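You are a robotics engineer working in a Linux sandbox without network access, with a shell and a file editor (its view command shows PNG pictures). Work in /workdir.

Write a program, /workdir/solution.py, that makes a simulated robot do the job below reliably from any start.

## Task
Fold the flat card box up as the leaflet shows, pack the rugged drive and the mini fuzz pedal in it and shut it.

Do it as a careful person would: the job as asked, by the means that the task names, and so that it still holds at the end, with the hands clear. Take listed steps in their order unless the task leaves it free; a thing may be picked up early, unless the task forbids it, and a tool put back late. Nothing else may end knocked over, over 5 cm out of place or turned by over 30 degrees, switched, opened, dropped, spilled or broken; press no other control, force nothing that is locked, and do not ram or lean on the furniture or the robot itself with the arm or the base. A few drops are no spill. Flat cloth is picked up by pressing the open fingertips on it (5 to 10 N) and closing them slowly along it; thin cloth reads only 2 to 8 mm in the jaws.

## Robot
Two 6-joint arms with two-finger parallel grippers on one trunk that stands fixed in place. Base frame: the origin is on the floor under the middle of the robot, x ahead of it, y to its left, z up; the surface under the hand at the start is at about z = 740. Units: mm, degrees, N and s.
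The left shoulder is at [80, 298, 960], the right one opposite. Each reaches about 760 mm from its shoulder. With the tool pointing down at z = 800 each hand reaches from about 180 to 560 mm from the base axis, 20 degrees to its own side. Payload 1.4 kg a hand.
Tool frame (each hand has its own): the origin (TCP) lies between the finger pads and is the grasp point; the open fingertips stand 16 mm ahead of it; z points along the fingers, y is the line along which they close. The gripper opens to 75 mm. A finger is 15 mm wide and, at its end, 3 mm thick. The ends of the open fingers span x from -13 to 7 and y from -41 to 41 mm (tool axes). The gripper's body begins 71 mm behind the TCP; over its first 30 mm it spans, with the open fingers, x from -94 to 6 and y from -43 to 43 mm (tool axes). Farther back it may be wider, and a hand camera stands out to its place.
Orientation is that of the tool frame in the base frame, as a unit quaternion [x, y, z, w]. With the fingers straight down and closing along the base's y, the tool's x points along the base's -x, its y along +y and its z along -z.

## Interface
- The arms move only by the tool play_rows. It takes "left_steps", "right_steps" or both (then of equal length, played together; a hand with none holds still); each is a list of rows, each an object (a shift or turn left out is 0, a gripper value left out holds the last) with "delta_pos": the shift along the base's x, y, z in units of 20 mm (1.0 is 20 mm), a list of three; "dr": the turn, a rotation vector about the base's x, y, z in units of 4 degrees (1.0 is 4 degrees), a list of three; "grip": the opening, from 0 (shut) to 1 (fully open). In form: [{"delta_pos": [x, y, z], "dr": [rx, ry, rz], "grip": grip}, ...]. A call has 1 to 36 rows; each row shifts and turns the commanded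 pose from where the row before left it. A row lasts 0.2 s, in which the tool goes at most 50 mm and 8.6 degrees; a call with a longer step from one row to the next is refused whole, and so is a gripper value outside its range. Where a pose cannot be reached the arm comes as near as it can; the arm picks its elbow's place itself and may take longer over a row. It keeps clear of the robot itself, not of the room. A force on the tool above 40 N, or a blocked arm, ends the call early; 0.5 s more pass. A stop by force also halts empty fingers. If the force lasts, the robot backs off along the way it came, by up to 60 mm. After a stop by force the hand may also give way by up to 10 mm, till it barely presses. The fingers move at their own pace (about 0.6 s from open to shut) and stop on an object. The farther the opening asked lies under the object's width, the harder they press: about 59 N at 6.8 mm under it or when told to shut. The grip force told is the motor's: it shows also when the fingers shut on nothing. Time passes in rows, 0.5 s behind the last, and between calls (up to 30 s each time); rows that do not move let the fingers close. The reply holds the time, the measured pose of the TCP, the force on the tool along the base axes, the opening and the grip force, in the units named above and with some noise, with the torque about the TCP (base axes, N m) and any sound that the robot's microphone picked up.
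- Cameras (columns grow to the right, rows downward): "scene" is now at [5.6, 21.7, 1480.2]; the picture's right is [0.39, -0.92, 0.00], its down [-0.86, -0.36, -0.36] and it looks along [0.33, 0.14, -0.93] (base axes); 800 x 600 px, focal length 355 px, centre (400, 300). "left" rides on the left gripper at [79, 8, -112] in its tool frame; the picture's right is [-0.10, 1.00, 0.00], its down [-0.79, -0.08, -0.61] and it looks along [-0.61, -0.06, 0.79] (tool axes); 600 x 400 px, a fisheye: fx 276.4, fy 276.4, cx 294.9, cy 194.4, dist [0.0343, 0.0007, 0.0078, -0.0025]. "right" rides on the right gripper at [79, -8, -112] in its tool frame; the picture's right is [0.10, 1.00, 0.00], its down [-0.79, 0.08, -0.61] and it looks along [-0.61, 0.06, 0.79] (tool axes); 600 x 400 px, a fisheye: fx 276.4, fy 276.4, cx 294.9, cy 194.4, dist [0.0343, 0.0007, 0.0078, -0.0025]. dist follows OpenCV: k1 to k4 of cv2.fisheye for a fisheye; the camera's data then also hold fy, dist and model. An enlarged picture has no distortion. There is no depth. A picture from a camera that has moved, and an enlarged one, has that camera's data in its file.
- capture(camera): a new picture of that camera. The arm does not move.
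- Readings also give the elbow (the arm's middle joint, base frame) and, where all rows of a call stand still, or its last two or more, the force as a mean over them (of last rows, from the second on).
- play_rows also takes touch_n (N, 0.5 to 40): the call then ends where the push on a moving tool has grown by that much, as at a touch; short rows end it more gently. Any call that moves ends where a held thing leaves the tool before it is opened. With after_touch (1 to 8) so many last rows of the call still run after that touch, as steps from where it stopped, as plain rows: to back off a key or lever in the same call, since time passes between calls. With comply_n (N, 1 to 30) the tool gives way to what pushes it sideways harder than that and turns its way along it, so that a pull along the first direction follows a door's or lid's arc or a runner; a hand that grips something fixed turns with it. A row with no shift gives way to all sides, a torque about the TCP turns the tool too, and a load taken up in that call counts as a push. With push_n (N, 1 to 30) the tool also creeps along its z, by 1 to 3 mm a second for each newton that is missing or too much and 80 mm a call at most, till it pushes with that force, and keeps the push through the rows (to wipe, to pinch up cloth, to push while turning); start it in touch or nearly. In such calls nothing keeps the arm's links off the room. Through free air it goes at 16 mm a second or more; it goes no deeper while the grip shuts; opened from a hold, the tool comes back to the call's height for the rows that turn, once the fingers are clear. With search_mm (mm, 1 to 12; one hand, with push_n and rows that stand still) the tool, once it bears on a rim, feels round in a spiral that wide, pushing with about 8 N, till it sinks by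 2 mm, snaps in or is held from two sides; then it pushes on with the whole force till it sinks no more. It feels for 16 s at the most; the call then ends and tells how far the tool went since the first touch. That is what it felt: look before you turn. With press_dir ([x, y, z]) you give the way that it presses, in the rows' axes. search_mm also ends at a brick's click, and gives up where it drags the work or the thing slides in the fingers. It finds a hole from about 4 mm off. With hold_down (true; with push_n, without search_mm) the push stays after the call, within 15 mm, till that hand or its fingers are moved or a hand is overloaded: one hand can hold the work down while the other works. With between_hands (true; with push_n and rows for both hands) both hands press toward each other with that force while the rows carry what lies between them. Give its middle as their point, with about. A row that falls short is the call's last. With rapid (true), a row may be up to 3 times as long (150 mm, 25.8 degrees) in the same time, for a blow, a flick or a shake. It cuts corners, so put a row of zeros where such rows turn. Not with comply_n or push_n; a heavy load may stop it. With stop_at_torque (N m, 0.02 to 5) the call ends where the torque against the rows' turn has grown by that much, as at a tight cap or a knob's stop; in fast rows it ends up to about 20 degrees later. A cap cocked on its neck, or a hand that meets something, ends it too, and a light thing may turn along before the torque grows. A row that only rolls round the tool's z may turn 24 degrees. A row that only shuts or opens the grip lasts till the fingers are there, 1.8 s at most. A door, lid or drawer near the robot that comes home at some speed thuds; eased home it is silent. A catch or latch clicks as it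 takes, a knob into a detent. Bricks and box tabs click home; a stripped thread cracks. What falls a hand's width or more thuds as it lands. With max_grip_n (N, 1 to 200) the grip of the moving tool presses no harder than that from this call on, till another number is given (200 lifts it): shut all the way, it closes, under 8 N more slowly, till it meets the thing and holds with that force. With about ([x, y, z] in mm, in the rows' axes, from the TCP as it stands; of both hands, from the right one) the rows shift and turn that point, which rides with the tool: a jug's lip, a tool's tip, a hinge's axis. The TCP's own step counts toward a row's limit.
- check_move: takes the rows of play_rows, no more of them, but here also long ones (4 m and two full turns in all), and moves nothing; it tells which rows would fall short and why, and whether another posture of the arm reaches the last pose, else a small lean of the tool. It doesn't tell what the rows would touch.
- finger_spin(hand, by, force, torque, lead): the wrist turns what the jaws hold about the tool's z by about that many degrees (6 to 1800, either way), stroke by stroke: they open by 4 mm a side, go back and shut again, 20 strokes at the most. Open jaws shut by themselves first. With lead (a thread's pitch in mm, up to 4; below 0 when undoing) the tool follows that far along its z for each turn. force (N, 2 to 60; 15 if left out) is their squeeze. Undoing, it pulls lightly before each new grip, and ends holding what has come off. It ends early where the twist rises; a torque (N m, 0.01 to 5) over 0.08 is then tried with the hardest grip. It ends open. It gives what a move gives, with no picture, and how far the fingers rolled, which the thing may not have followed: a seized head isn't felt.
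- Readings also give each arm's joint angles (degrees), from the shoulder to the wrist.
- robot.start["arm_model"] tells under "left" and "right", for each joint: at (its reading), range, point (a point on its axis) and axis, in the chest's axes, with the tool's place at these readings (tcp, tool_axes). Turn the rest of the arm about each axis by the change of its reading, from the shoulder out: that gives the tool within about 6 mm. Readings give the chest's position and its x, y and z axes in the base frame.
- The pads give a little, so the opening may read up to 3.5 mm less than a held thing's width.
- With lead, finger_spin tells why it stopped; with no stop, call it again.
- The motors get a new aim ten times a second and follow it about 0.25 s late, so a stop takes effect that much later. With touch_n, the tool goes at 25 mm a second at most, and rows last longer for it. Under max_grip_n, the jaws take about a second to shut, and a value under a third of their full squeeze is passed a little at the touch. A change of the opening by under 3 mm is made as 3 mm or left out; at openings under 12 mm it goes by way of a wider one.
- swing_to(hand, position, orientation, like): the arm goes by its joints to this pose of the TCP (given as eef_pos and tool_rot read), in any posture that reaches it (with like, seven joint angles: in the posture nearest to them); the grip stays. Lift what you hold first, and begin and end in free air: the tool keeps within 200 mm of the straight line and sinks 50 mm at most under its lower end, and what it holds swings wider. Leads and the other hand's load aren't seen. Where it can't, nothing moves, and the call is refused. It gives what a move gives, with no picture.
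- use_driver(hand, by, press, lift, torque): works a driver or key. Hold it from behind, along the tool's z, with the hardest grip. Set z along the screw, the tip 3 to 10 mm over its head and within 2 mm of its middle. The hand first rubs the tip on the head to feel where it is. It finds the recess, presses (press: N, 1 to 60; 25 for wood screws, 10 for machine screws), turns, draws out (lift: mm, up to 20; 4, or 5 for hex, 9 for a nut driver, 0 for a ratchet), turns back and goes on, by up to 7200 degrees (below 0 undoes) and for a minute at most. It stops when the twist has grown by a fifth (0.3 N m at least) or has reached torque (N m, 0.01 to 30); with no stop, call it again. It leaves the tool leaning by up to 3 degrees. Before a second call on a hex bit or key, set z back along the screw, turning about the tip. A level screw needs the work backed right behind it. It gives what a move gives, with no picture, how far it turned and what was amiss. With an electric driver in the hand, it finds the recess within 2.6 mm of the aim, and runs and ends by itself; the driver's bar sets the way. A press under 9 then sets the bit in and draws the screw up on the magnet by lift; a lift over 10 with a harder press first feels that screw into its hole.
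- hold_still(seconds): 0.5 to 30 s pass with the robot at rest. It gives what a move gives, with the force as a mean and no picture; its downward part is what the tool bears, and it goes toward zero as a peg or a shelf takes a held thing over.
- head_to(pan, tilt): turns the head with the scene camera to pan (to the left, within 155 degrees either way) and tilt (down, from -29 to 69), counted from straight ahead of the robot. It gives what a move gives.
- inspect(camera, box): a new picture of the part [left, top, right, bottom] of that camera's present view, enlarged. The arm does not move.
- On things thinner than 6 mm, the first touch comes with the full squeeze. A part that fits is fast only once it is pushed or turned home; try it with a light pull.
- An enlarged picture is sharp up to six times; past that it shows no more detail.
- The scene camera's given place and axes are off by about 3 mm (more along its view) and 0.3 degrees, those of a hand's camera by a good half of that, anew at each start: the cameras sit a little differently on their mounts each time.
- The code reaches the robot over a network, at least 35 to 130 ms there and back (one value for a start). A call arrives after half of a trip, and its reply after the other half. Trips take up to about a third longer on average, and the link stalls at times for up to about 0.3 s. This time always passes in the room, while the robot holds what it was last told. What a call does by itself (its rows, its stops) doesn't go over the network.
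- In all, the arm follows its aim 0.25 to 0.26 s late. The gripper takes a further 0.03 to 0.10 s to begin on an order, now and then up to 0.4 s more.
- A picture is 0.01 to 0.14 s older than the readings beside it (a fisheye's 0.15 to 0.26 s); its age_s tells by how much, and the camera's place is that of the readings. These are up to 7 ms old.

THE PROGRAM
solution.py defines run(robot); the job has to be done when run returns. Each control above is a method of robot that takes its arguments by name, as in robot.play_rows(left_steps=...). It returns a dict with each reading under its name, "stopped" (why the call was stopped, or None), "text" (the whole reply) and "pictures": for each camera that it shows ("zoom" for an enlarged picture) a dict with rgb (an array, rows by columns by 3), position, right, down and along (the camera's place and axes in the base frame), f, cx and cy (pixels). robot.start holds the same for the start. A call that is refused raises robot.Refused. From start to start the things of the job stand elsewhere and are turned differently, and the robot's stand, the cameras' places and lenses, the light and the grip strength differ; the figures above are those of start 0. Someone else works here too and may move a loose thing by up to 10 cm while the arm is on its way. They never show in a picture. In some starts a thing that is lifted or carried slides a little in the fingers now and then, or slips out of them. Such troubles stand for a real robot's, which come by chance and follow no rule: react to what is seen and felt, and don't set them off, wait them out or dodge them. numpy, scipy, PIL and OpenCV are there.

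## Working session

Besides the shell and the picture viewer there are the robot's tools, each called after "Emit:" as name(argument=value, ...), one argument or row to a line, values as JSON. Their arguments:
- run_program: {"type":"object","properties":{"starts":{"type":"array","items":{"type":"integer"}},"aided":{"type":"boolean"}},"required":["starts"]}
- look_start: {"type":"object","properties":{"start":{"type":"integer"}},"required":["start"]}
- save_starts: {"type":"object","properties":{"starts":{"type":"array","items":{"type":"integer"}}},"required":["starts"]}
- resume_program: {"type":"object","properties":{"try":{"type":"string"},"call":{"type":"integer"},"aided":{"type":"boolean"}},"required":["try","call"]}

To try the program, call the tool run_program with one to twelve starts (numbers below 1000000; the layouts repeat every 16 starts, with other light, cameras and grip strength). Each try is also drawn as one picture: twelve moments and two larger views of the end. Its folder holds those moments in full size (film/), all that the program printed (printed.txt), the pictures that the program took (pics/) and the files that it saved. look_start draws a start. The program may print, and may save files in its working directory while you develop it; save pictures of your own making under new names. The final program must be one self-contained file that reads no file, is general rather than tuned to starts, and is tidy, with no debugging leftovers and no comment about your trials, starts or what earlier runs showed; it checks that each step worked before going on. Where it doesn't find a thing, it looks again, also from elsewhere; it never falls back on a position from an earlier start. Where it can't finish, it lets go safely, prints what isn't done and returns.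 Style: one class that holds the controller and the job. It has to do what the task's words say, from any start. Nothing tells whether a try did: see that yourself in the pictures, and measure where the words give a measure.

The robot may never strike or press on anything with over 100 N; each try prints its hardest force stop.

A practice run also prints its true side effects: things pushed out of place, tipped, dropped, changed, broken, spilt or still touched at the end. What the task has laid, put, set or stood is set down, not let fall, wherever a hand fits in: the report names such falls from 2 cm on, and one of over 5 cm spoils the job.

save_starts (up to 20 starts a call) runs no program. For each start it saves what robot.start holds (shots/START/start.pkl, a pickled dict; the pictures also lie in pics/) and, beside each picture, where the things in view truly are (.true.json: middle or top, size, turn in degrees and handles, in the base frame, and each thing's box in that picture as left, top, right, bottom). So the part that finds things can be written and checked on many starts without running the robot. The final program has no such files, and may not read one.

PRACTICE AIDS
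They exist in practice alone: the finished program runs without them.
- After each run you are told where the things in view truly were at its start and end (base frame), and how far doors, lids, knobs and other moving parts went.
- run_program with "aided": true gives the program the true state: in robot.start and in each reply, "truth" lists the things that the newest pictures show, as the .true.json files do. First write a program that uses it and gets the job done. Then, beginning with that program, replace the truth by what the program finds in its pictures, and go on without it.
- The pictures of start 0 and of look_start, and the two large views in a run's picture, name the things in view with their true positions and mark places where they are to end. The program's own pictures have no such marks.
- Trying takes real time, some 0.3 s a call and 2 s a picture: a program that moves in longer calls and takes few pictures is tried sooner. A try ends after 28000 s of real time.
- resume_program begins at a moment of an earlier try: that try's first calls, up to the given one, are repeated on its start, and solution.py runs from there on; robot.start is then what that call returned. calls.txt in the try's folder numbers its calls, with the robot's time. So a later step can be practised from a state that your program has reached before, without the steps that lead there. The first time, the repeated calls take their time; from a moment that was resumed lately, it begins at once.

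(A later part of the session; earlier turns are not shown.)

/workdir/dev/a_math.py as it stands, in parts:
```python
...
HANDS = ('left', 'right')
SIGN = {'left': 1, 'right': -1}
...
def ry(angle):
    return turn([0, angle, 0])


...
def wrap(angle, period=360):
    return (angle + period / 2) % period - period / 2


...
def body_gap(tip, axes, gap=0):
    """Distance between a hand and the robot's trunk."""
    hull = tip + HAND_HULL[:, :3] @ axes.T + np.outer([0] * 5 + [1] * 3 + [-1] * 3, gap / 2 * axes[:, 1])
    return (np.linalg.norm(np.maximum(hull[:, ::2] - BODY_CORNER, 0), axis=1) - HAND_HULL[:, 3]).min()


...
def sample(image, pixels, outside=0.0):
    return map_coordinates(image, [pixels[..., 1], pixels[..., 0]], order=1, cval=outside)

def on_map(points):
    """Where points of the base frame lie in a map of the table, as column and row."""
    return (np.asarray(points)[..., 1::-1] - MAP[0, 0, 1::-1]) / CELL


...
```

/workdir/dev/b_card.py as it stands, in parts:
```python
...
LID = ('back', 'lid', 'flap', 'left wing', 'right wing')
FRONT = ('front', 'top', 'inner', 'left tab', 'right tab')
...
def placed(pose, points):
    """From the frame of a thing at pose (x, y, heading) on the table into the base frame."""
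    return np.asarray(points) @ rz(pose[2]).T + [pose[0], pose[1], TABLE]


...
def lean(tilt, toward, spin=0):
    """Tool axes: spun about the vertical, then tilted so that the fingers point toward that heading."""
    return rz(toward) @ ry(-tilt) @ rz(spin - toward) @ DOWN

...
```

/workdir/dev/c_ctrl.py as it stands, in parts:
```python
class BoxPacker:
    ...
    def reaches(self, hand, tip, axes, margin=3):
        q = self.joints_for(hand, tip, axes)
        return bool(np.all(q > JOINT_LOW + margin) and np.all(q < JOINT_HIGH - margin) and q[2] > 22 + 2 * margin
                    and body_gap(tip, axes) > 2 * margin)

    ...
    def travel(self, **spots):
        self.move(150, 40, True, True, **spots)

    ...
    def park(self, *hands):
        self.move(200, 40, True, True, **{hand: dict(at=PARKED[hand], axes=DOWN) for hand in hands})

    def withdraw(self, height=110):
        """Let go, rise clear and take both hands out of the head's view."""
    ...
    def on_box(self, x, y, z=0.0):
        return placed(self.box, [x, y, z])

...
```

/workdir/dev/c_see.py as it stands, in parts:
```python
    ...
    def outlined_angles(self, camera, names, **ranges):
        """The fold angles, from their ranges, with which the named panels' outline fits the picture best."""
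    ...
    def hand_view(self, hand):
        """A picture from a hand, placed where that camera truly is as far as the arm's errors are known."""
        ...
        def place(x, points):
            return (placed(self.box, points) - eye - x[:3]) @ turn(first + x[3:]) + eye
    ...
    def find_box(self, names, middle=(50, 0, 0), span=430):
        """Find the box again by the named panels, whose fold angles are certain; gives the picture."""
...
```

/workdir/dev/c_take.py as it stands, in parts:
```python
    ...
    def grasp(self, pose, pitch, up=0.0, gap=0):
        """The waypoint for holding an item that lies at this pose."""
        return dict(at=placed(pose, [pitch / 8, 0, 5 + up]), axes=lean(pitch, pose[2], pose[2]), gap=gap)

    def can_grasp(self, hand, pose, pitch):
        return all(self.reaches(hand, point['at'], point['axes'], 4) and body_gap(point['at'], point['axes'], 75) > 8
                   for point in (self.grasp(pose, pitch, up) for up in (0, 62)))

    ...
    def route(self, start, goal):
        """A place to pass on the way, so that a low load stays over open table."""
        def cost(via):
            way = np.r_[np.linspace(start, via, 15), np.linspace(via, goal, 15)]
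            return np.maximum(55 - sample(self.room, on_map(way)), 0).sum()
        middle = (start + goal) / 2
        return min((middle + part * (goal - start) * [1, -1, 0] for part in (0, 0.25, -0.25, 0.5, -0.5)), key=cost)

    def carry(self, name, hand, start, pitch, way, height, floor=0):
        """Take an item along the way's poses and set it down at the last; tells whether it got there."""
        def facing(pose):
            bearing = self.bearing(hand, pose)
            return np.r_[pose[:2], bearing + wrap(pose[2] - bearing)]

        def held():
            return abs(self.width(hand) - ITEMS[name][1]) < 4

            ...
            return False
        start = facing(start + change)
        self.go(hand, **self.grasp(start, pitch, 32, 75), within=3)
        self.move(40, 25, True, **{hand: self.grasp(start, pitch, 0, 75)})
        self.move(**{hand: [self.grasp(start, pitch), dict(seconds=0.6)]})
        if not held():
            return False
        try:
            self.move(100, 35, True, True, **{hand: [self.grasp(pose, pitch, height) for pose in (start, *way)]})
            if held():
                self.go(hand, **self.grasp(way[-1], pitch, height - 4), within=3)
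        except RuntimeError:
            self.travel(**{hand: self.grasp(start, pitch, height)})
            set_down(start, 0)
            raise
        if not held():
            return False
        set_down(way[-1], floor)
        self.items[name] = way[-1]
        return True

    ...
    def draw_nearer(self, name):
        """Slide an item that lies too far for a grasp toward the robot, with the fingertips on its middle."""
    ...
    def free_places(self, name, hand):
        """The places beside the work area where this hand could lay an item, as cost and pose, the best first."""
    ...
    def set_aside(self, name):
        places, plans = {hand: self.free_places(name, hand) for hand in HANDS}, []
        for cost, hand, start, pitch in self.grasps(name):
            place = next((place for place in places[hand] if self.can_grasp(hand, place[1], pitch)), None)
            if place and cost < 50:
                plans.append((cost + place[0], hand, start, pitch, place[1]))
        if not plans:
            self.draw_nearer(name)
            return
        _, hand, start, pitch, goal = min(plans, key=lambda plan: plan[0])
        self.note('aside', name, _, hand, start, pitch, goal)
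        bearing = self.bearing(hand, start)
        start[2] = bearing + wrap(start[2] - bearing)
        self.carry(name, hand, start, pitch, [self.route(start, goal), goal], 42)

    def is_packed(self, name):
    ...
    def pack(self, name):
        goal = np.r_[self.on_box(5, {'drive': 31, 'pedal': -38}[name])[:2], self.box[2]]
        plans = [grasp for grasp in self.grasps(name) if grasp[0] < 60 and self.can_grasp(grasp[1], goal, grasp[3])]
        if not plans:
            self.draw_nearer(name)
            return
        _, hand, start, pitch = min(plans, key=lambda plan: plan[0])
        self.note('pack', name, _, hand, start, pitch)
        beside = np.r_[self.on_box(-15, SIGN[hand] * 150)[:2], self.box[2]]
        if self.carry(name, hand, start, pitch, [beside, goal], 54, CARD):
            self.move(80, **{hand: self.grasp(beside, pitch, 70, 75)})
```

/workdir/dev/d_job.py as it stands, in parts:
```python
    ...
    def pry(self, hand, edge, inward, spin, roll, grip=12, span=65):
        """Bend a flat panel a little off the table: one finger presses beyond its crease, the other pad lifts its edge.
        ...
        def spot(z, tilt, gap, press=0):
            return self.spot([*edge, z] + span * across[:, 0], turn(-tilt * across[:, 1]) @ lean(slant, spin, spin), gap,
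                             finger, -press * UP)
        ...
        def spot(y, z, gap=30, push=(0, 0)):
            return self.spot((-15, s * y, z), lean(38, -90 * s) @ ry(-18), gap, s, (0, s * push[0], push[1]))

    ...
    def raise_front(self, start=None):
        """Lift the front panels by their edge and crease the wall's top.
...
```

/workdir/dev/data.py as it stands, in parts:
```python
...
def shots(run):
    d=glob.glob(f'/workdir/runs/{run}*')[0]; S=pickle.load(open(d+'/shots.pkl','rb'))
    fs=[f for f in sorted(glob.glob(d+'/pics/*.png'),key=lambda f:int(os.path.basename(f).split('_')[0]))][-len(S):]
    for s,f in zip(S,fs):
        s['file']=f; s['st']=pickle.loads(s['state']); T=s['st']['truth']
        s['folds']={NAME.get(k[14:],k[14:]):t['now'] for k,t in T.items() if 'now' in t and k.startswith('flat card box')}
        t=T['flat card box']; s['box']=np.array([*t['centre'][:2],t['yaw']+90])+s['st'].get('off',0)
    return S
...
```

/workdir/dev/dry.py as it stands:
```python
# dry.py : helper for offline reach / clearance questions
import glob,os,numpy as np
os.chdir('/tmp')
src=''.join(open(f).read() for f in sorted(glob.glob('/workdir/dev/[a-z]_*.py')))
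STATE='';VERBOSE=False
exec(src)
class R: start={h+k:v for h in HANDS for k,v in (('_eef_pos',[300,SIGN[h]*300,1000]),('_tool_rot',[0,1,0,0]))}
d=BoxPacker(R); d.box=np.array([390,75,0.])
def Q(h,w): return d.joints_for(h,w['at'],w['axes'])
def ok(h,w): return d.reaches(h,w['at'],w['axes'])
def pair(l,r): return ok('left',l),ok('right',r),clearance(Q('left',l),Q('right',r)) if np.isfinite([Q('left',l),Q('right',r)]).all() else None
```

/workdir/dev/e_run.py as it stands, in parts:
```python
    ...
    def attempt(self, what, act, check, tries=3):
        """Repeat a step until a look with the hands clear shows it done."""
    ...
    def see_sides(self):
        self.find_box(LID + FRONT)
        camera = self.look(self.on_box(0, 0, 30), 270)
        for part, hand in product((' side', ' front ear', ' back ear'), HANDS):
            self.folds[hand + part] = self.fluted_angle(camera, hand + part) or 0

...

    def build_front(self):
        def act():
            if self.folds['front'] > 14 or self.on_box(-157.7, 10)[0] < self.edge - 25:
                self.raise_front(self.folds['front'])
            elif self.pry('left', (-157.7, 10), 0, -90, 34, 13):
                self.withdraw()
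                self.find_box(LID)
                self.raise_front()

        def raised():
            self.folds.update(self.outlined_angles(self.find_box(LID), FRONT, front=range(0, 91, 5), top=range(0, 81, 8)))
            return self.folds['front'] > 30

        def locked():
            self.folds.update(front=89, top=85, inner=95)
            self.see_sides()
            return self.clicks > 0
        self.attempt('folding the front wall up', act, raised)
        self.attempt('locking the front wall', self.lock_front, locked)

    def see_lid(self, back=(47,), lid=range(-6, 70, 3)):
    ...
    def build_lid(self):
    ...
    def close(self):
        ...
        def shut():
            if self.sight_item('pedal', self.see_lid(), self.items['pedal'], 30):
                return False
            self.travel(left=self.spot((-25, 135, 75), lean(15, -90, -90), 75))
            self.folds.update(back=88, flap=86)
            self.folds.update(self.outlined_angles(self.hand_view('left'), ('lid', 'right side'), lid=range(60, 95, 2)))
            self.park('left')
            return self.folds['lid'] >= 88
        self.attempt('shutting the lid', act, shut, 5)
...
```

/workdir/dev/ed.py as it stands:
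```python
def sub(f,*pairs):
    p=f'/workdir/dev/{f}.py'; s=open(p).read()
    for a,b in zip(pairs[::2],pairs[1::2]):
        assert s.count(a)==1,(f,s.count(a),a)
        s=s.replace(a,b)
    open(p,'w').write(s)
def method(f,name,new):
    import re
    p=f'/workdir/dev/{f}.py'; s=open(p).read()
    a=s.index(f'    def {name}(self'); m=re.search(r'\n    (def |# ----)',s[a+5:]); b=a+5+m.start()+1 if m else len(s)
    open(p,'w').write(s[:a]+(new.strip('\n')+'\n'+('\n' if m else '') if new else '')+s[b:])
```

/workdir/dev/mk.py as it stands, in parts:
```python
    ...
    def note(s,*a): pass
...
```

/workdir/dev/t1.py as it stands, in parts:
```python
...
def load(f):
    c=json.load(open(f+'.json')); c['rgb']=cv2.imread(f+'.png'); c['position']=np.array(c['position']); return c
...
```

```bash
cd /workdir
cat dev/c_see.py; sed -n 70,122p dev/b_card.py; cat dev/data.py
```

```text
    # ---- pictures

    def picture(self, reply, name):
        camera = dict(reply['pictures'][name])
        u, _, v = np.linalg.svd(np.array([camera['right'], camera['down'], camera['along']]).T)
        camera.update(axes=u @ v, position=np.array(camera['position'], float))
        rgb = camera['rgb'].astype(np.float32)
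        camera['light'] = rgb.mean(-1)
        red, green, blue = np.moveaxis(rgb, -1, 0) / (camera['light'] + 15)
        camera.update(card=red - blue, pedal=blue - green, drive=red - green + rgb[..., 0] / 200,
                      scale=camera['f'] / (camera['position'][2] - TABLE) * 0.9)
        return camera

    def look(self, at=None, span=300):
        """A picture from the head: the whole view, or an enlarged one span mm high round a point."""
        if at is None:
            camera = self.overview = self.picture(self.call('capture', camera='scene'), 'scene')
        else:
            view = self.overview
            half = np.clip(span / 2 * view['f'] / ((at - view['position']) @ view['axes'][:, 2]), 50, 290)
            half = np.array([half * 4 / 3, half])
            middle = np.clip(project(view, at), half, [800, 600] - half)
            frame = [int(value) for value in (*(middle - half), *(middle + half))]
            camera = self.picture(self.call('inspect', camera='scene', box=frame), 'zoom')
        return dict(camera, position=camera['position'] + self.scene_shift)

    def from_above(self, camera, image):
        """The picture as a map of the table, indexed like MAP."""
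        pixels = np.float32(project(camera, MAP))
        return cv2.remap(cv2.GaussianBlur(image, (0, 0), 1.5 * camera['scale']), pixels, None, cv2.INTER_LINEAR,
                         borderMode=cv2.BORDER_REPLICATE)

    def search(self, camera, tint, solids, names, pose, reach, sweep):
        """The pose within reach mm and sweep degrees at which a thing's outline stands out best."""
        slopes = np.array(np.gradient(self.from_above(camera, camera[tint])))
        slopes /= np.linalg.norm(slopes, axis=0) + 0.03
        near = np.linalg.norm(MAP[..., :2] - pose[:2], axis=2) < reach
        best = -np.inf, pose
        for heading in pose[2] + np.arange(-sweep, sweep + 1, 3):
            eye = unplaced([*pose[:2], heading], camera['position'])
            points, ways = silhouette(solids, names, eye)
            flat = cast(points, eye)
            normals = outward(cast(points + ways, eye) - flat)
            cells = np.rint(rz(heading)[:2, :2] @ flat.T / CELL).astype(int)
            half, scores = abs(cells).max(), 0
            for slope, parts in zip(slopes, rz(heading)[:2, :2] @ normals.T):
                kernel = np.zeros((2 * half + 1,) * 2, np.float32)
                np.add.at(kernel, tuple(cells + half), -parts / len(parts))
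                scores += cv2.filter2D(slope, -1, kernel)[near]
            if scores.max() > best[0]:
                best = scores.max(), np.array([*MAP[near][scores.argmax(), :2], heading])
        return best[1]

    def fit_rim(self, camera, tint, outline, place, count, radii):
        """Fit count numbers, with which place(numbers, points) lays an outline on the picture's edges.

        Gives the numbers, how many of the outline's points agree, and the numbers' covariance."""
        numbers = np.zeros(count)
        for radius in radii:
            rim, ways = outline
            pixels = project(camera, place(numbers, rim))
            normals = -outward(project(camera, place(numbers, rim + ways)) - pixels)
            steps = np.arange(-radius - 3, radius + 3.1, 0.5)
            lines = pixels[:, None] + normals[:, None] * steps[:, None]
            drop = np.nan_to_num(-gaussian_filter1d(sample(camera[tint], lines, np.nan), 1.5, axis=1, order=1))
            drop *= np.roll(sample(camera['light'], lines), -5, 1) > 30
            best = drop[:, 6:-6].argmax(1) + 6
            before, peak, after = (drop[np.arange(len(best)), best + k] for k in (-1, 0, 1))
            found = (peak > 0.02) & (peak > before) & (peak > after)
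            if found.sum() < 20:
                return numbers, 0, None
            offset = steps[best] + 0.25 * (before - after) / (before - 2 * peak + after - 1e-9)
            edges, normals, rim = (pixels + normals * offset[:, None])[found], normals[found], rim[found]
            fit = least_squares(
                lambda x: np.r_[((project(camera, place(x, rim)) - edges) * normals).sum(1), 0.02 * x],
                numbers, loss='cauchy', f_scale=radius / 8)
            numbers = fit.x
        agreeing = int((abs(fit.fun[:-count]) < max(0.8, 1.1 * camera['scale'])).sum())
        return numbers, agreeing, np.linalg.inv(fit.jac.T @ fit.jac)

    def locate(self, camera, tint, solids, names, pose, reach, sweep, give=lambda points: 0):
        """A thing's pose, the share of its outline that the picture bears out, and how far the outline had to give.

        give(points) is the one way in which the outline may differ from the solids'."""
        pose = self.search(camera, tint, solids, names, pose, reach, sweep)
        outline = silhouette(solids, names, unplaced(pose, camera['position']))
        radii = [round(max(camera['scale'], 0.8) * radius) for radius in (9, 5, 3)]
        change, agreeing, _ = self.fit_rim(
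            camera, tint, outline, lambda x, points: placed(pose + x[:3], points + x[3] * give(points)), 4, radii)
        return pose + change[:3], agreeing / len(outline[0]), change[3]

    def fluted_angle(self, camera, name):
        """A panel's fold angle, from where the flutes in its cut edge show; None if they don't."""
        corners = np.array(PANELS[name][3])
        runs = [np.linspace(a, b, int(abs(b[0] - a[0]))) for a, b in zip(corners, corners[1:])
                if abs(b[0] - a[0]) > 1.5 * abs(b[1] - a[1])]
        edge = np.concatenate(runs)
        shifts = np.arange(-3.75, 3.8, 0.75) if 'ear' in name else np.zeros(1)
        rows = np.array([[np.c_[edge, np.full(len(edge), z + shift)] for shift in shifts] for z in (0.75, 2.25)])
        angles, scores = np.arange(-45.0, 140), []
        for angle in angles:
            points = placed(self.box, folded(name, {**self.folds, name: angle}, rows)[0])
            low, high = np.log(sample(camera['light'], project(camera, points)) + 10)
            waves = np.exp(2j * np.pi * edge[:, 0] / FLUTE)
            parts = np.cumsum([len(run) for run in runs[:-1]])
            strength = sum(abs(part @ (wave - wave.mean()))
                           for part, wave in zip(np.split(high - low, parts, 1), np.split(waves, parts)))
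            scores.append((strength * (1 - 0.03 * abs(shifts))).max() / len(edge))
        self.score = max(scores), max(s for a, s in zip(angles, scores) if abs(a - angles[np.argmax(scores)]) > 12)
        self.note('flute', name, angles[np.argmax(scores)], int(100*self.score[0]), int(100*self.score[1]))
        return angles[np.argmax(scores)] if max(scores) > 0.14 else None

    def outlined_angles(self, camera, names, **ranges):
        """The fold angles, from their ranges, with which the named panels' outline fits the picture best."""
        eye = self.in_box(camera['position'])
        tint = cv2.GaussianBlur(camera['card'], (0, 0), camera['scale'])

        def score(angles):
            points, ways = silhouette(box_solids({**self.folds, **dict(zip(ranges, angles))}), names, eye)
            pixels = project(camera, placed(self.box, points))
            normals = 2 * camera['scale'] * outward(project(camera, placed(self.box, points + ways)) - pixels)
            contrast = sample(tint, pixels + normals, np.nan) - sample(tint, pixels - normals, np.nan)
            return np.nansum(np.tanh(contrast / 0.3) - 0.35)
        return dict(zip(ranges, max(product(*ranges.values()), key=score)))

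    def hand_view(self, hand):
        """A picture from a hand, placed where that camera truly is as far as the arm's errors are known."""
        self.call('hold_still', seconds=0.5)
        camera = self.picture(self.call('capture', camera=hand), hand)
        tcp, axes = forward(hand, self.joints(hand))
        camera['arm'] = self.joints(hand), self.way[hand].copy(), (camera['position'] - tcp) @ axes, axes.T @ camera['axes']
        camera['position'], camera['axes'] = self.camera_pose(hand, camera['arm'], self.errors[hand])
        return camera

    def camera_pose(self, hand, arm, errors):
        q, way, mount, mount_axes = arm
        tcp, axes = self.true_tcp(hand, q, way, errors)
        return tcp + axes @ (mount + errors[9:12]), axes @ turn(errors[12:]) @ mount_axes

    def sight_blank(self, hand):
        """Learn the arm's errors from where its camera sees the flat blank."""
        camera = self.hand_view(hand)
        eye = camera['position']
        rim, ways = silhouette(box_solids({}), PANELS, self.in_box(eye))
        first = np.zeros(3)
        if len(self.sightings[hand]) < 2:
            warmth = cv2.GaussianBlur(np.clip(camera['card'], 0, 0.7), (0, 0), 3)
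            inner, outer = (placed(self.box, rim + side * np.cross(ways, UP))[::2] - eye for side in (-9, 9))
            grid = np.stack(np.meshgrid(*[np.arange(-8, 8.1, 2)] * 3), -1).reshape(-1, 3)
            first = max(grid, key=lambda x: np.nansum(sample(warmth, project(camera, inner @ turn(x) + eye), np.nan)
                                                      - sample(warmth, project(camera, outer @ turn(x) + eye), np.nan)))

        def place(x, points):
            return (placed(self.box, points) - eye - x[:3]) @ turn(first + x[3:]) + eye
        x, agreeing, spread = self.fit_rim(camera, 'card', (rim, ways), place, 6, (20, 14, 9, 6, 4, 4))
        if agreeing < 70:
            return
        weight = np.linalg.cholesky(np.linalg.inv(spread + np.diag([0.6**2] * 3 + [0.17**2] * 3))).T
        self.sightings[hand].append((camera['arm'], eye + x[:3], turn(first + x[3:]) @ camera['axes'], weight))
        self.fit_errors(hand)

    def fit_errors(self, hand):
        usual = np.array([1, 1.5, 1.5, 4, 4, 4, 6, 6, 2, 1.7, 1.7, 1.7, 0.2, 0.2, 0.2])

        def misfit(errors):
            parts = [errors / usual]
            for arm, position, axes, weight in self.sightings[hand]:
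                at, model_axes = self.camera_pose(hand, arm, errors)
                parts.append(weight @ np.r_[position - at, turn_of(axes @ model_axes.T)])
            return np.concatenate(parts)
        self.errors[hand] = least_squares(misfit, self.errors[hand], loss='soft_l1', f_scale=2).x

    def calibrate(self, hand, views):
        """Sight the flat blank from several postures; sightings count only if the blank lay still meanwhile."""
        s, known = SIGN[hand], len(self.sightings[hand])
        for _ in range(3):
            before = self.box
            for x, y, z, tilt, roll, spin in views:
                at = placed(self.bench, [x, s * y, z])
                for more in range(0, 51 - tilt, 10):
                    axes = rz(self.bearing(hand, at)) @ ry(-tilt - more) @ rx(s * roll) @ rz(s * spin) @ DOWN
                    if self.reaches(hand, at, axes, 8):
                        self.travel(**{hand: dict(at=at, axes=axes, gap=0)})
                        self.sight_blank(hand)
                        break
            self.park(hand)
            self.find_box(PANELS)
            if abs(self.box - before).max() < 3 and len(self.sightings[hand]) > known + len(views) / 2:
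                return
            del self.sightings[hand][known:]
            self.fit_errors(hand)
        raise RuntimeError(f'the {hand} hand does not see the blank')

    # ---- finding things

    def find_blank(self):
        solids = box_solids({})
        for pan, tilt in ((10, 62), (30, 55), (-15, 55)):
            self.call('head_to', pan=pan, tilt=tilt)
            self.box = self.search(self.look(), 'card', solids, PANELS, np.array([430.0, 100, 0]), 450, 180)
            self.box, share, height = self.locate(self.look(self.on_box(50, 0), 560), 'card', solids, PANELS, self.box,
                                                  30, 6, lambda points: UP)
            if share > 0.45:
                self.scene_shift[2] -= height
                return
        raise RuntimeError('the flat box is not to be seen')

    def find_box(self, names, middle=(50, 0, 0), span=430):
        """Find the box again by the named panels, whose fold angles are certain; gives the picture."""
        solids = box_solids(self.folds)
        for _ in range(3):
            camera = self.look(self.on_box(*middle), span)
            pose, share, _ = self.locate(camera, 'card', solids, names, self.box, 50, 21)
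            self.note('box', pose, share)
            if share > 0.45:
                self.box = pose
                return camera
            self.box = self.search(self.look(self.on_box(*middle), 800), 'card', solids, names, self.box, 160, 60)
        raise RuntimeError('the box is not to be seen')

    def find_item(self, name):
        """Look for an item with the head, then with the hands from over the table."""
        solids = item_solids(name)
        near, reach = (self.items[name], 200) if name in self.items else (np.array([440.0, 0, 0]), 350)
        for reach in (reach, 450):
            pose = self.search(self.look(), name, solids, solids, near, reach, 90)
            if self.sight_item(name, self.look(placed(pose, [0, 0, 0]), 260), pose, 30):
                return
        for hand, x in product(HANDS[::-1], (300, 430)):
            at = np.array([x, 60 + SIGN[hand] * 230, TABLE + 200])
            self.travel(**{hand: dict(at=at, axes=self.leaning(hand, [at]), gap=75)})
            found = self.sight_item(name, self.hand_view(hand), np.r_[at[:2], 0], 250)
            self.park(hand)
            if found:
                return
        raise RuntimeError(f'the {name} is not to be seen')

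    def sight_item(self, name, camera, pose, reach):
        solids = item_solids(name)
        pose = self.search(camera, name, solids, solids, pose, reach, 90)
        pose, share, growth = self.locate(camera, name, solids, solids, pose, 20, 9,
                                          lambda points: points * [2, 2, 0] / ITEMS[name])
        self.note('item', name, pose, int(100*share), growth)
        seen = share > 0.5 and abs(growth) < 2.5
        if seen:
            self.items[name] = pose
        return seen

    def item_area(self, name):
        return placed(self.items[name], item_solids(name)[name])

    def map_table(self):
        """Find the table's near edge and how much room there is at each place between the things that stay."""
        camera = self.look(np.array([430.0, 40, TABLE]), 800)
        card, pedal, light = (self.from_above(camera, camera[tint]) for tint in ('card', 'pedal', 'light'))
        blank = [placed(self.box, corners) for corners in box_solids({}).values()]
        loose = covered(blank, 12) | covered(map(self.item_area, ITEMS), 33)
        beside = covered(blank, 40) & ~loose
        slopes = np.gradient(np.log(light + 20))
        steps = np.median(slopes[0][:, abs(MAP[0, :, 1] - 50) < 300], axis=1)
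        self.edge = MAP[np.where(MAP[:, 0, 0] < self.box[0], steps, 0).argmax(), 0, 0]
        odd = (np.hypot(card - np.median(card[beside]), pedal - np.median(pedal[beside])) > 0.2) | (np.hypot(*slopes) > 0.09)
        odd = cv2.morphologyEx(np.uint8(odd & ~loose & (MAP[..., 0] > self.edge + 10)), cv2.MORPH_OPEN, np.ones((2, 2)))
        self.room = distances(odd == 0)

    def choose_bench(self, nearer=0):
        """The pose for the work: near where both hands reach best, well on the table and clear of other things."""
        def cost(pose):
            area = covered([placed(pose, corners) for corners in (*box_solids({}).values(), ELBOW_ROOM)])
            return np.linalg.norm(pose - BENCH) + np.maximum(8 - self.room[area], 0).sum() / 10
        self.bench = min((np.maximum(BENCH + [-x, y, 0], [self.edge + 70, 0, 0])
                          for x in range(0, nearer + 1, 4) for y in range(0, 21, 5)), key=cost)

def unplaced(pose, points):
    return (np.asarray(points) - [pose[0], pose[1], TABLE]) @ rz(pose[2])


def cast(points, eye):
    """Where the lines of sight through these points meet the plane z = 0."""
    return eye[:2] + (points[..., :2] - eye[:2]) * eye[2] / (eye[2] - points[..., 2:])


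def outward(steps):
    return steps[:, ::-1] * [1, -1] / (np.linalg.norm(steps, axis=1)[:, None] + 1e-9)


def silhouette(solids, names, eye):
    """Points where the named convex solids stand against open table, and the outline's direction at each."""
    rims = {name: corners[cv2.convexHull(np.float32(cast(corners, eye)), returnPoints=False)[:, 0]]
            for name, corners in solids.items()}
    points, ways = [], []
    for name in names:
        for a, b in zip(rims[name], np.roll(rims[name], -1, 0)):
            length = np.linalg.norm(b - a)
            for run in np.arange(2.5, length - 2, 4):
                ways.append((b - a) / length)
                points.append(a + run * ways[-1])
    points, ways = np.array(points), np.array(ways)
    flat = cast(points, eye)
    beside = flat + np.array([1, 4, 7])[:, None, None] * outward(cast(points + ways, eye) - flat)
    clear = np.ones(len(points), bool)
    for rim in rims.values():
        rim = cast(rim, eye)
        normals = outward(np.roll(rim, -1, 0) - rim)
        clear &= (beside @ normals.T > (rim * normals).sum(1)).any(2).all(0)
    return points[clear], ways[clear]


def finger_reach(axes, way, depth):
    """How far the shut fingers stand out from their tip along a direction, within depth of the tip."""
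    return max((axes @ [x, y, -up]) @ way for up in (0, depth)
               for x in (6.2 + 0.07 * up, -6.2 - 0.7 * up) for y in (3 + 0.3 * up, -3 - 0.3 * up))


def lean(tilt, toward, spin=0):
    """Tool axes: spun about the vertical, then tilted so that the fingers point toward that heading."""
    return rz(toward) @ ry(-tilt) @ rz(spin - toward) @ DOWN

BENCH = np.array([390.0, 72, 0])
ELBOW_ROOM = prism(both_sides([(125, 150), (45, 195), (0, 195), (-45, 195), (-125, 150)]), 0)
# Postures from which a hand sights the blank: place over the bench, then tilt, roll and spin of the tool.
VIEWS = ((0, 70, 130, 20, 0, 0), (20, 70, 80, 25, -25, 80), (40, 20, 70, 40, 0, 0), (0, 0, 80, 30, 15, -80),
         (-20, 90, 60, 10, -20, 30), (40, 60, 70, 20, 20, -30), (-50, 40, 70, 10, -15, -40), (60, 60, 70, 30, 10, 60))


# dataset helper: exec after the sources
import pickle,glob,json,os
from PIL import Image
np.set_printoptions(precision=1, suppress=True, linewidth=220)
NAME={'front wall':'front','wall top':'top','inner wall':'inner','back wall':'back','lid flap':'flap','left lid wing':'left wing','right lid wing':'right wing'}
def load_cam(f):
    c=json.load(open(f[:-3]+'json')); c['rgb']=np.array(Image.open(f).convert('RGB')); return c
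def shots(run):
    d=glob.glob(f'/workdir/runs/{run}*')[0]; S=pickle.load(open(d+'/shots.pkl','rb'))
    fs=[f for f in sorted(glob.glob(d+'/pics/*.png'),key=lambda f:int(os.path.basename(f).split('_')[0]))][-len(S):]
    for s,f in zip(S,fs):
        s['file']=f; s['st']=pickle.loads(s['state']); T=s['st']['truth']
        s['folds']={NAME.get(k[14:],k[14:]):t['now'] for k,t in T.items() if 'now' in t and k.startswith('flat card box')}
        t=T['flat card box']; s['box']=np.array([*t['centre'][:2],t['yaw']+90])+s['st'].get('off',0)
    return S
def shot(run,num): return [s for s in shots(run) if os.path.basename(s['file']).startswith(f'{num}_')][0]
```

```bash
cd /workdir && cat > dev/when.py <<'E'
# when.py run thing : calls at which a thing's true pose changed
import sys,pickle,glob,numpy as np
d=glob.glob(f'/workdir/runs/{sys.argv[1]}')[0]; last=None; ln=0
for s in pickle.load(open(d+'/shots.pkl','rb')):
    for k,t in s['truth'].items():
        if k==sys.argv[2] or (sys.argv[2] in k and 'box' not in k):
            v=np.r_[t['centre'],t.get('yaw',0),t.get('tilt',0)]
            if last is None or abs(v-last).max()>2: print(k,'after',ln,'at',s['n'],v.round()); last=v
            ln=s['n']
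print('last seen',ln)
E
python3 dev/when.py 106_start8 brush; grep -E "MARK|TRY" runs/106_start8/log.txt | grep -v "MARK a" | tr '\n' ';' | sed 's/ the//g; s/=== //g'; ls runs/106_start8/film
```

```text
dust brush after 0 at 18 [ 450. -105.  776.  -90.    0.]
last seen 486
0 MARK survey t 0.0;37 MARK make_room t 56.4;37 TRY moving pedal aside;59 TRY moving drive aside;83 TRY sliding blank within reach;102 TRY sliding blank within reach;156 MARK build_sides t 261.4;156 TRY folding left side up;194 TRY folding right side up;209 TRY folding right side up;251 MARK build_ears t 441.7;251 TRY turning right ears in;270 TRY turning left ears in;289 TRY folding right side up;301 MARK build_front t 584.5;301 TRY folding front wall up;312 TRY folding front wall up;353 TRY locking front wall;378 MARK build_lid t 755.6;378 TRY bending back wall;394 TRY folding wings and flap in;458 TRY creasing flap;481 MARK fill t 992.5;483 TRY packing drive;507 TRY packing pedal;528 MARK close t 1070.4;528 TRY shutting lid;555 TRY shutting lid;580 TRY shutting lid;607 TRY shutting lid;633 MARK end t 1374.5;00_0s.png
01_42s.png
02_91s.png
03_148s.png
04_217s.png
05_347s.png
06_507s.png
07_636s.png
08_785s.png
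09_993s.png
10_1128s.png
11_1375s.png
```

View /workdir/runs/106_start8/film.png

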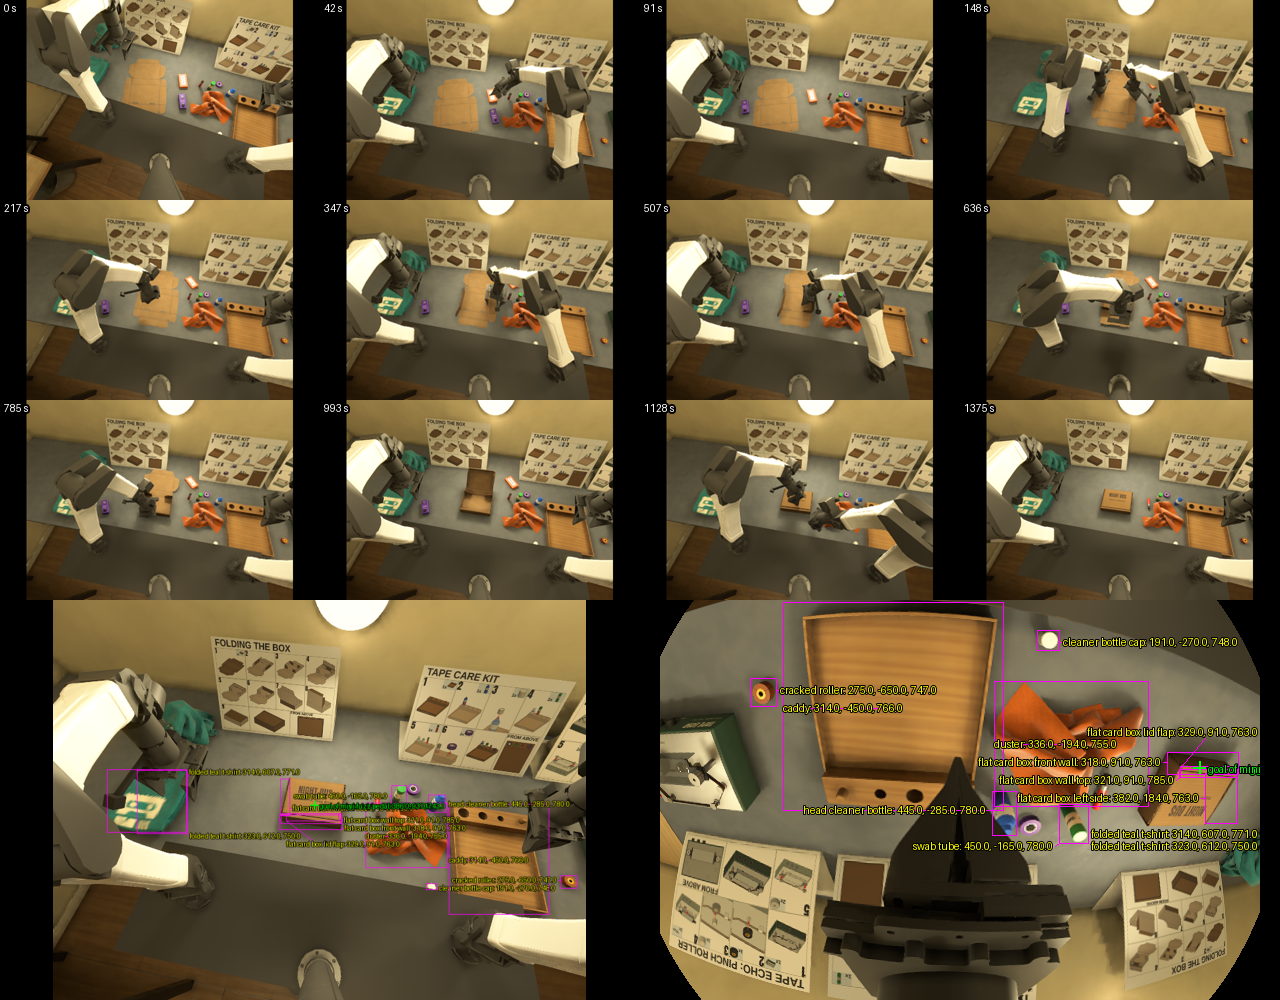

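```bash
cd /workdir && python3 - <<'E'
import numpy as np,os
exec(open('dev/data.py').read())
S=shots('106_start8')
for s in S:
    if s['n']>483 and s['n']<560: print(s['n'],os.path.basename(s['file']),end='; ')
fs=[s['file'] for s in S if s['n'] in (505,508,526,549,550)]
import cv2
sc=[s for s in S if s['cam']=='scene' and s['n']>480][:4]
ims=[cv2.resize(cv2.imread(s['file'])[220:380,380:600],None,fx=1.8,fy=1.8) for s in sc[:2]]+[cv2.resize(cv2.imread('runs/106_start8/film/'+f)[220:380,380:600],None,fx=1.8,fy=1.8) for f in ('10_1128s.png',)]
print([s['n'] for s in sc]); cv2.imwrite('pics/m.png',np.hstack(ims))
E
awk '$1>=483 && $1<505' runs/106_start8/log.txt | sed -E 's/ +/ /g; s/\[ /[/g; s/ \]/]/g; s/ F \[[^]]*\]//' | cut -c1-100
```

```text
486 540_right.png; 503 557_zoom.png; 504 558_scene.png; 505 559_zoom.png; 506 560_scene.png; 507 561_zoom.png; 510 564_left.png; 526 580_zoom.png; 527 581_scene.png; 528 582_zoom.png; 551 606_zoom.png; 554 609_left.png; [482, 504, 506, 527]
483 item drive [577.2 -114.6 38.4] 100 -0.8
483 === MARK a17 t 992.5
483 TRY packing the drive
483 pack drive 4 right [577.2 -114.6 38.4] 16
484 mv travel r [201.4 -205.8 63.4] err [-3. 2.2 -3.6] w 74.2
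486 item drive [579.4 -118.4 38.6] 75 -0.4
487 mv go r [203.1 -214.8 34.8] err [-3.4 -2.9 -2.2] w 74.2
488 mv go r [207.4 -212. 35.8] err [0.8 -0.1 -1.2] w 74.2
489 mv carry r [205.6 -213.9 5.] err [-1. -2. -0.] w 74.2
490 mv carry r [205.1 -213.4 5.5] err [-1.4 -1.5 0.5] w 53.5
491 mv carry r [1.1 27. 51.] err [-5.9 -4. -8.] w 53.5
492 mv go r [3.4 29.6 50.9] err [-3.6 -1.4 -4.1] w 53.5
493 mv go r [6.4 30.3 54.3] err [-0.6 -0.7 -0.7] w 53.5
494 mv go r [4. 29.5 14.] err [-3. -1.5 -2.] w 53.5
495 mv go r [5.2 29.6 15.] err [-1.8 -1.4 -1.] w 53.5
496 mv go r [4.7 28.6 13.9] err [-2.3 -2.4 -2.1] w 53.5
497 mv go r [4.8 28.5 12.8] err [-2.2 -2.5 -3.2] w 53.5
498 mv set_down r [7.8 31.7 10.7] err [0.8 0.7 3.7] w 67.3
499 mv rise r [8.6 31.2 63.4] err [0.8 -0.5 -1.6] w 67.3
500 mv pack r [-15. -153.1 73.1] err [-2. -3.1 -1.9] w 73.3
501 mv rise r [-13.6 -151.6 112.] err [1.5 1.5 2.] w 73.3
502 mv park r [-127.3 -470.7 222.8] err [0.2 0.1 2.8] w 73.3
503 box [371.8 92.2 0.4] 0.8
```

View /workdir/pics/m.png

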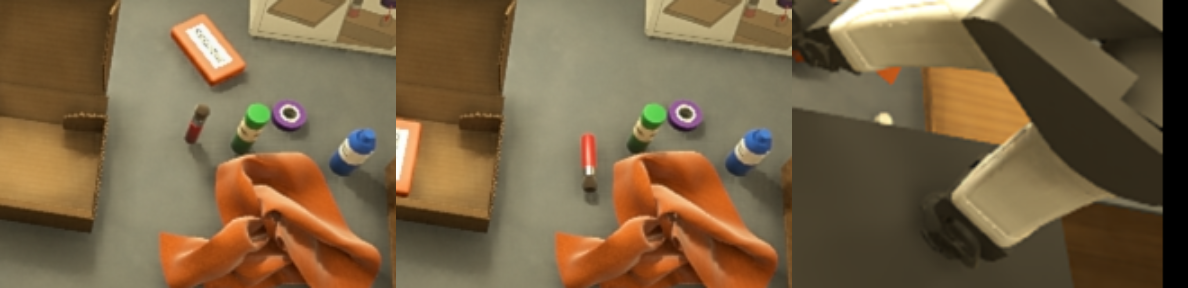

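```bash
cd /workdir && python3 - <<'E'
exec(open('dev/ed.py').read())
import re
s=open('dev/c_take.py').read()
a=s.index('    def can_grasp'); b=s.index('    def carry')
s=s[:a]+'''    def grasp_cost(self, hand, pose, pitch):
        """How near the fingers' bulge and the hand's camera come to other things; infinite out of reach."""
        if not all(self.reaches(hand, point['at'], point['axes'], 4) and body_gap(point['at'], point['axes'], 75) > 8
                   for point in (self.grasp(pose, pitch, up) for up in (0, OVER_THINGS))):
            return np.inf
        camera = ry(-pitch) @ [-79, 0, 128]
        *bulge, behind = sample(self.room, on_map(placed(pose, [*product((35, 65), (-50, 0, 50), [0]), camera])))
        return 4 * max(12 - min(bulge), 0) + max(25 - behind, 0) * np.clip(112 - camera[2], 0, 15) / 10

    def grasps(self, name):
        """The ways to take an item, as cost, hand, pose and pitch."""
        for hand, flip, pitch in product(HANDS, (0, 180), range(-4, 41, 4)):
            pose = self.items[name] + [0, 0, flip]
            across = SIGN[hand] * (self.bench[1] - pose[1]) > 0
            cost = self.grasp_cost(hand, pose, pitch) + abs(pitch - 12) + 15 * across
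            if cost < 60:
                yield cost, hand, pose, pitch

    def legs(self, poses, pitch, low):
        """The waypoints for carrying an item through these poses: low over open table, else over the things."""
        points, last = [], None
        for start, goal in zip(poses, poses[1:]):
            height = low if sample(self.room, on_map(np.linspace(start, goal, 20)[2:])).min() > 48 else OVER_THINGS
            points += [self.grasp(pose, pitch, height) for pose in (start, goal)[height == last:]]
            last = height
        return points

'''+s[b:]
open('dev/c_take.py','w').write(s)
sub('c_take','''[self.grasp(pose, pitch, height) for pose in (start, *way)]})''','''self.legs([start, *way], pitch, height)})''',
'''            self.travel(**{hand: self.grasp(start, pitch, height)})
''','''            self.travel(**{hand: self.grasp(start, pitch, OVER_THINGS)})
''',
'''            place = next((place for place in places[hand] if self.can_grasp(hand, place[1], pitch)), None)
            if place and cost < 50:
                plans.append((cost + place[0], hand, start, pitch, place[1]))
        if not plans:
            self.draw_nearer(name)
            return
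        _, hand, start, pitch, goal = min(plans, key=lambda plan: plan[0])
        self.note('aside', name, _, hand, start, pitch, goal)
        bearing = self.bearing(hand, start)
        start[2] = bearing + wrap(start[2] - bearing)
        self.carry(name, hand, start, pitch, [self.route(start, goal), goal], 42)
''','''            for more, goal in places[hand]:
                total = cost + more + (self.grasp_cost(hand, goal, pitch) if cost + more < least else 0)
                if total < least:
                    least, plan = total, (hand, start, pitch, [goal])
        self.note('aside', name, least, plan)
        if plan:
            self.carry(name, *plan, 42)
        else:
            self.draw_nearer(name)
''',
'''        places, plans = {hand: self.free_places(name, hand) for hand in HANDS}, []
        for cost, hand, start, pitch in self.grasps(name):
''','''        places, least, plan = {hand: self.free_places(name, hand) for hand in HANDS}, np.inf, None
        for cost, hand, start, pitch in sorted(self.grasps(name), key=lambda grasp: grasp[0]):
''',
'''if grasp[0] < 60 and self.can_grasp(grasp[1], goal, grasp[3])]''','''if self.grasp_cost(grasp[1], goal, grasp[3]) < np.inf]''')
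sub('b_card','''BENCH = np.array([390.0, 72, 0])
''','''BENCH = np.array([390.0, 72, 0])
OVER_THINGS = 100
''')
method('e_run','build_front','''    def build_front(self):
        def act():
            if self.folds['front'] > 14 or self.on_box(-157.7, 10)[0] < self.edge - 25:
                self.raise_front(self.folds['front'])
            elif self.pry('left', (-157.7, 10), 0, -90, 34, 13):
                self.withdraw()
                self.find_box(LID)
                self.raise_front()

        def raised():
            self.folds.update(self.outlined_angles(self.find_box(LID), FRONT, front=range(0, 91, 5)))
            return self.folds['front'] > 30 and self.folds['top'] > 0

        def locked():
            self.folds.update(front=89, top=85, inner=95)
            self.see_sides()
            return self.clicks > 0
        self.attempt('folding the front wall up', act, raised, 5)
        self.attempt('locking the front wall', self.lock_front, locked, 4)
''')
sub('e_run','''            self.travel(left=self.spot((-25, 135, 75), lean(15, -90, -90), 75))
            self.folds.update(back=88, flap=86)
            self.folds.update(self.outlined_angles(self.hand_view('left'), ('lid', 'right side'), lid=range(60, 95, 2)))
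            self.park('left')
''','''            self.travel(right=self.spot((-25, -135, 90), lean(15, 90, 90), 75))
            self.folds.update(back=88, flap=86)
            self.folds.update(self.outlined_angles(self.hand_view('right'), ('lid', 'left side'), lid=range(60, 95, 2)))
            self.park('right')
''')
E
cat > dev/e3.py <<'E'
W=((60,0,60),420)
WATCH=dict(raise_lid=W,fold_wing=W,release_wing=W,fold_flap=W,both=W,park=W)
TRIES=1
def experiment(d):
    d.build_lid()
E
python3 dev/mk.py dev/e3.py 106_start3 build_lid; cat dev/plan.py
```

```text
resume call 353
DRY EXC [('experiment', 1696), ('build_lid', 1546), ('attempt', 1649), ('attempt', 1427)] RuntimeError('it did not work')
import sys,pickle,glob,time
exec(open('/workdir/dev/dry.py').read())
np.set_printoptions(precision=0,suppress=True)
out=[]
d.note=print; d.draw_nearer=lambda n: print('nearer',n)
def carry(name,hand,start,pitch,way,h): d.items[name]=way[-1]
d.carry=carry
for r in sys.argv[1:]:
    st=pickle.loads(pickle.load(open(glob.glob(f'/workdir/runs/{r}*')[0]+'/states.pkl','rb'))['make_room'][1]); d.__dict__.update(st); d.room=np.float32(d.room); d.choose_bench(); print(r,d.edge,d.bench)
    im=np.repeat(np.uint8(np.clip(d.room*3+(d.room>0)*60,0,255))[...,None],3,2)
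    im[d.work_area(),0]//=3; im[covered([placed(d.box,c) for c in box_solids({}).values()]),1]//=2
    for n in sorted(ITEMS,key=lambda n:d.items[n][0]):
        im[covered([d.item_area(n)])]=(255,0,0); t=time.time()
        if d.in_the_way(n): d.set_aside(n)
        im[covered([d.item_area(n)])]=(0,160,0) if not d.in_the_way(n) else (0,0,255)
    im[int((d.edge-90)/3)]=(0,0,255)
    out.append(im[::-1,::-1])
print(time.time()-t)
out+=[0*out[0]]*(-len(out)%4)
cv2.imwrite('/workdir/pics/m.png',np.vstack([np.hstack(out[k:k+4]) for k in range(0,len(out),4)]))
```

Emit:
resume_program(
  try="106_start3",
  call=353,
  aided=true,
)

```text
start 3: the program ran to its end; ended at 984 s after 136 calls; force stops 0; side effects: none; picture: runs/109_start3/film.png
truly, at the start (base frame, mm): flat card box middle [489.0, 223.0, 741.0], turned -85.0 degrees; rugged drive middle [552.0, -7.0, 749.0], turned 88.0 degrees; flat card box inside top [490.0, 223.0, 743.0], turned -85.0 degrees; mini fuzz pedal middle [410.0, 9.0, 756.0], turned -86.0 degrees; flat card box inner wall middle [352.0, 212.0, 741.0], turned to 0.0 degrees (shut 90.0, open 0.0); flat card box wall top middle [376.0, 214.0, 741.0], turned to -0.0 degrees (shut 90.0, open 0.0); flat card box front wall middle [401.0, 216.0, 741.0], turned to -0.0 degrees (shut 90.0, open 0.0); flat card box left front ear middle [390.0, 328.0, 741.0], turned to -0.0 degrees (shut 90.0, open 0.0); caddy middle [464.0, -450.0, 766.0], turned -90.0 degrees; cleaner bottle cap middle [341.0, -270.0, 748.0], turned 90.0 degrees; flat card box right front ear middle [408.0, 103.0, 741.0], turned to -0.0 degrees (shut 90.0, open 0.0); cracked roller middle [425.0, -650.0, 747.0], turned -90.0 degrees; flat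 card box left side middle [480.0, 336.0, 741.0], turned to 0.0 degrees (shut 90.0, open 0.0); flat card box right side middle [498.0, 110.0, 741.0], turned to 0.0 degrees (shut 90.0, open 0.0); cover nut middle [510.0, -742.0, 844.0], turned -90.0 degrees; head cleaner bottle middle [595.0, -285.0, 780.0], turned -90.0 degrees
truly, at the end (base frame, mm): flat card box middle [369.0, 90.0, 741.0], turned -89.0 degrees; rugged drive middle [460.0, 405.0, 749.0], turned 105.0 degrees; flat card box inside top [371.0, 90.0, 743.0], turned -89.0 degrees; mini fuzz pedal middle [329.0, -185.0, 756.0], turned -67.0 degrees; cleaner bottle cap middle [341.0, -270.0, 748.0], turned 90.0 degrees; flat card box left front ear middle [305.0, 153.0, 763.0], turned to 89.5 degrees (shut 90.0, open 0.0); flat card box left side middle [367.0, 181.0, 763.0], turned to 89.3 degrees (shut 90.0, open 0.0); flat card box wall top middle [306.0, 88.0, 785.0], turned to 77.8 degrees (shut 90.0, open 0.0); caddy middle [464.0, -450.0, 766.0], turned -90.0 degrees; flat card box left back ear middle [429.0, 158.0, 763.0], turned to 94.0 degrees (shut 90.0, open 0.0); flat card box left lid wing middle [499.0, 176.0, 828.0], turned to 103.5 degrees (shut 90.0, open 0.0); flat card box front wall middle [302.0, 88.0, 763.0], turned to 89.5 degrees (shut 90.0, open 0.0); flat card box inner wall middle [309.0, 89.0, 765.0], turned to 101.1 degrees (shut 90.0, open 0.0); duster middle [486.0, -194.0, 756.0], its own corners [[472.0, -78.0, 742.0], [413.0, -167.0, 741.0], [402.0, -287.0, 741.0], [553.0, -201.0, 741.0]], 29% lying open; folded teal t-shirt middle [465.0, 607.0, 771.0], turned -89.0 degrees; cracked roller middle [425.0, -650.0, 747.0], turned -90.0 degrees
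truly, parts that move: flat card box inner wall turns from 90 (shut) to 0 (open) degrees: 0 at the start, 0 to 111.3 on the way, 101.1 at the end; flat card box wall top turns from 90 (shut) to 0 (open) degrees: -0 at the start, -6.9 to 97.7 on the way, 77.8 at the end; flat card box front wall turns from 90 (shut) to 0 (open) degrees: -0 at the start, -0 to 91.8 on the way, 89.5 at the end; flat card box left front ear turns from 90 (shut) to 0 (open) degrees: -0 at the start, -0 to 102 on the way, 89.5 at the end; flat card box right front ear turns from 90 (shut) to 0 (open) degrees: -0 at the start, -0 to 109.2 on the way, 89.5 at the end; flat card box left side turns from 90 (shut) to 0 (open) degrees: 0 at the start, 0 to 90.1 on the way, 89.3 at the end; flat card box right side turns from 90 (shut) to 0 (open) degrees: 0 at the start, 0 to 90.1 on the way, 89.3 at the end; flat card box left back ear turns from 90 (shut) to 0 (open) degrees: 94.7 at the start, 94 to 94.7 on the way, 94 at the end
```

```bash
cd /workdir && cat > dev/sn.sh <<'E'
#!/bin/bash
# only the snaps of the last run, with the function that moved last
cd /workdir; d=$(ls -d runs/* | tail -1); awk '/ mv /{f=$3" "$4} /SNAP/{n=$1; sub(/^[0-9]+ SNAP +/,""); if(length($0)>1){ if(f!=g){printf "\n%s %s:",n,f; g=f}; printf " %s |",$0}} /TRY|TROUBLE|EXC/{printf "\n%s",$0}' $d/log.txt | sed -E 's/, 74[0-9]\]/]/g; s/,t0//g; s/, /,/g; s/box=//g'; echo
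E
chmod +x dev/sn.sh; dev/sn.sh
```

```text
353 TRY bending the back wall
367 park l: F=90 I=102 lb=94 lf=90 ls=90 T=77 [362,89],1 |
368 TRY folding the wings and the flap in
374 raise_lid l: B=9 rb=92 rf=90 rs=89 [364,92],1 | [364,91],1 | B=90 lw=1 L=7 rb=93 [365,90],0 | [365,91],0 |
396 raise_lid r: B=88 lw=-1 L=8 fl=-1 rw=1 [363,88],2 |
399 fold_wing r: B=86 lw=0 L=10 fl=-15 rw=136 [359,89],2 | B=85 fl=-1 rw=76 | rw=99 [356,89],1 | ls=89 rw=116 [355,88],2 | lw=-1 rw=132 [355,87],3 | B=84 rb=92 rw=151 [353,87],3 | B=85 lw=2 L=11 rw=172 [353,93],0 | B=84 lw=138 fl=-11 [356,97],-2 |
423 fold_wing l: lw=79 L=10 fl=-1 [356,98],-3 |
429 fold_wing r: lw=82 | B=83 lw=104 L=11 [356,101],-4 | lw=122 [356,102],-4 | lw=136 [355,102],-4 | lw=152 [354,102],-3 | B=82 lw=172 L=13 [352,100],-1 |
441 release_wing r: rw=104 [362,90],6 |
449 both r: B=66 L=16 fl=92 [356,90],2 | B=77 L=12 fl=54 [356,91],2 |
454 fold_flap r: B=76 fl=51 [356,86],5 |
456 park r: [357,85],5 |
458 release_wing l: B=47 lw=104 L=5 rw=103 [333,70],22 |
460 park l: B=46 L=4 |
461 TRY creasing the flap B=43 fl=77 T=78 [369,90],1 |
488 park r: I=101 |
```

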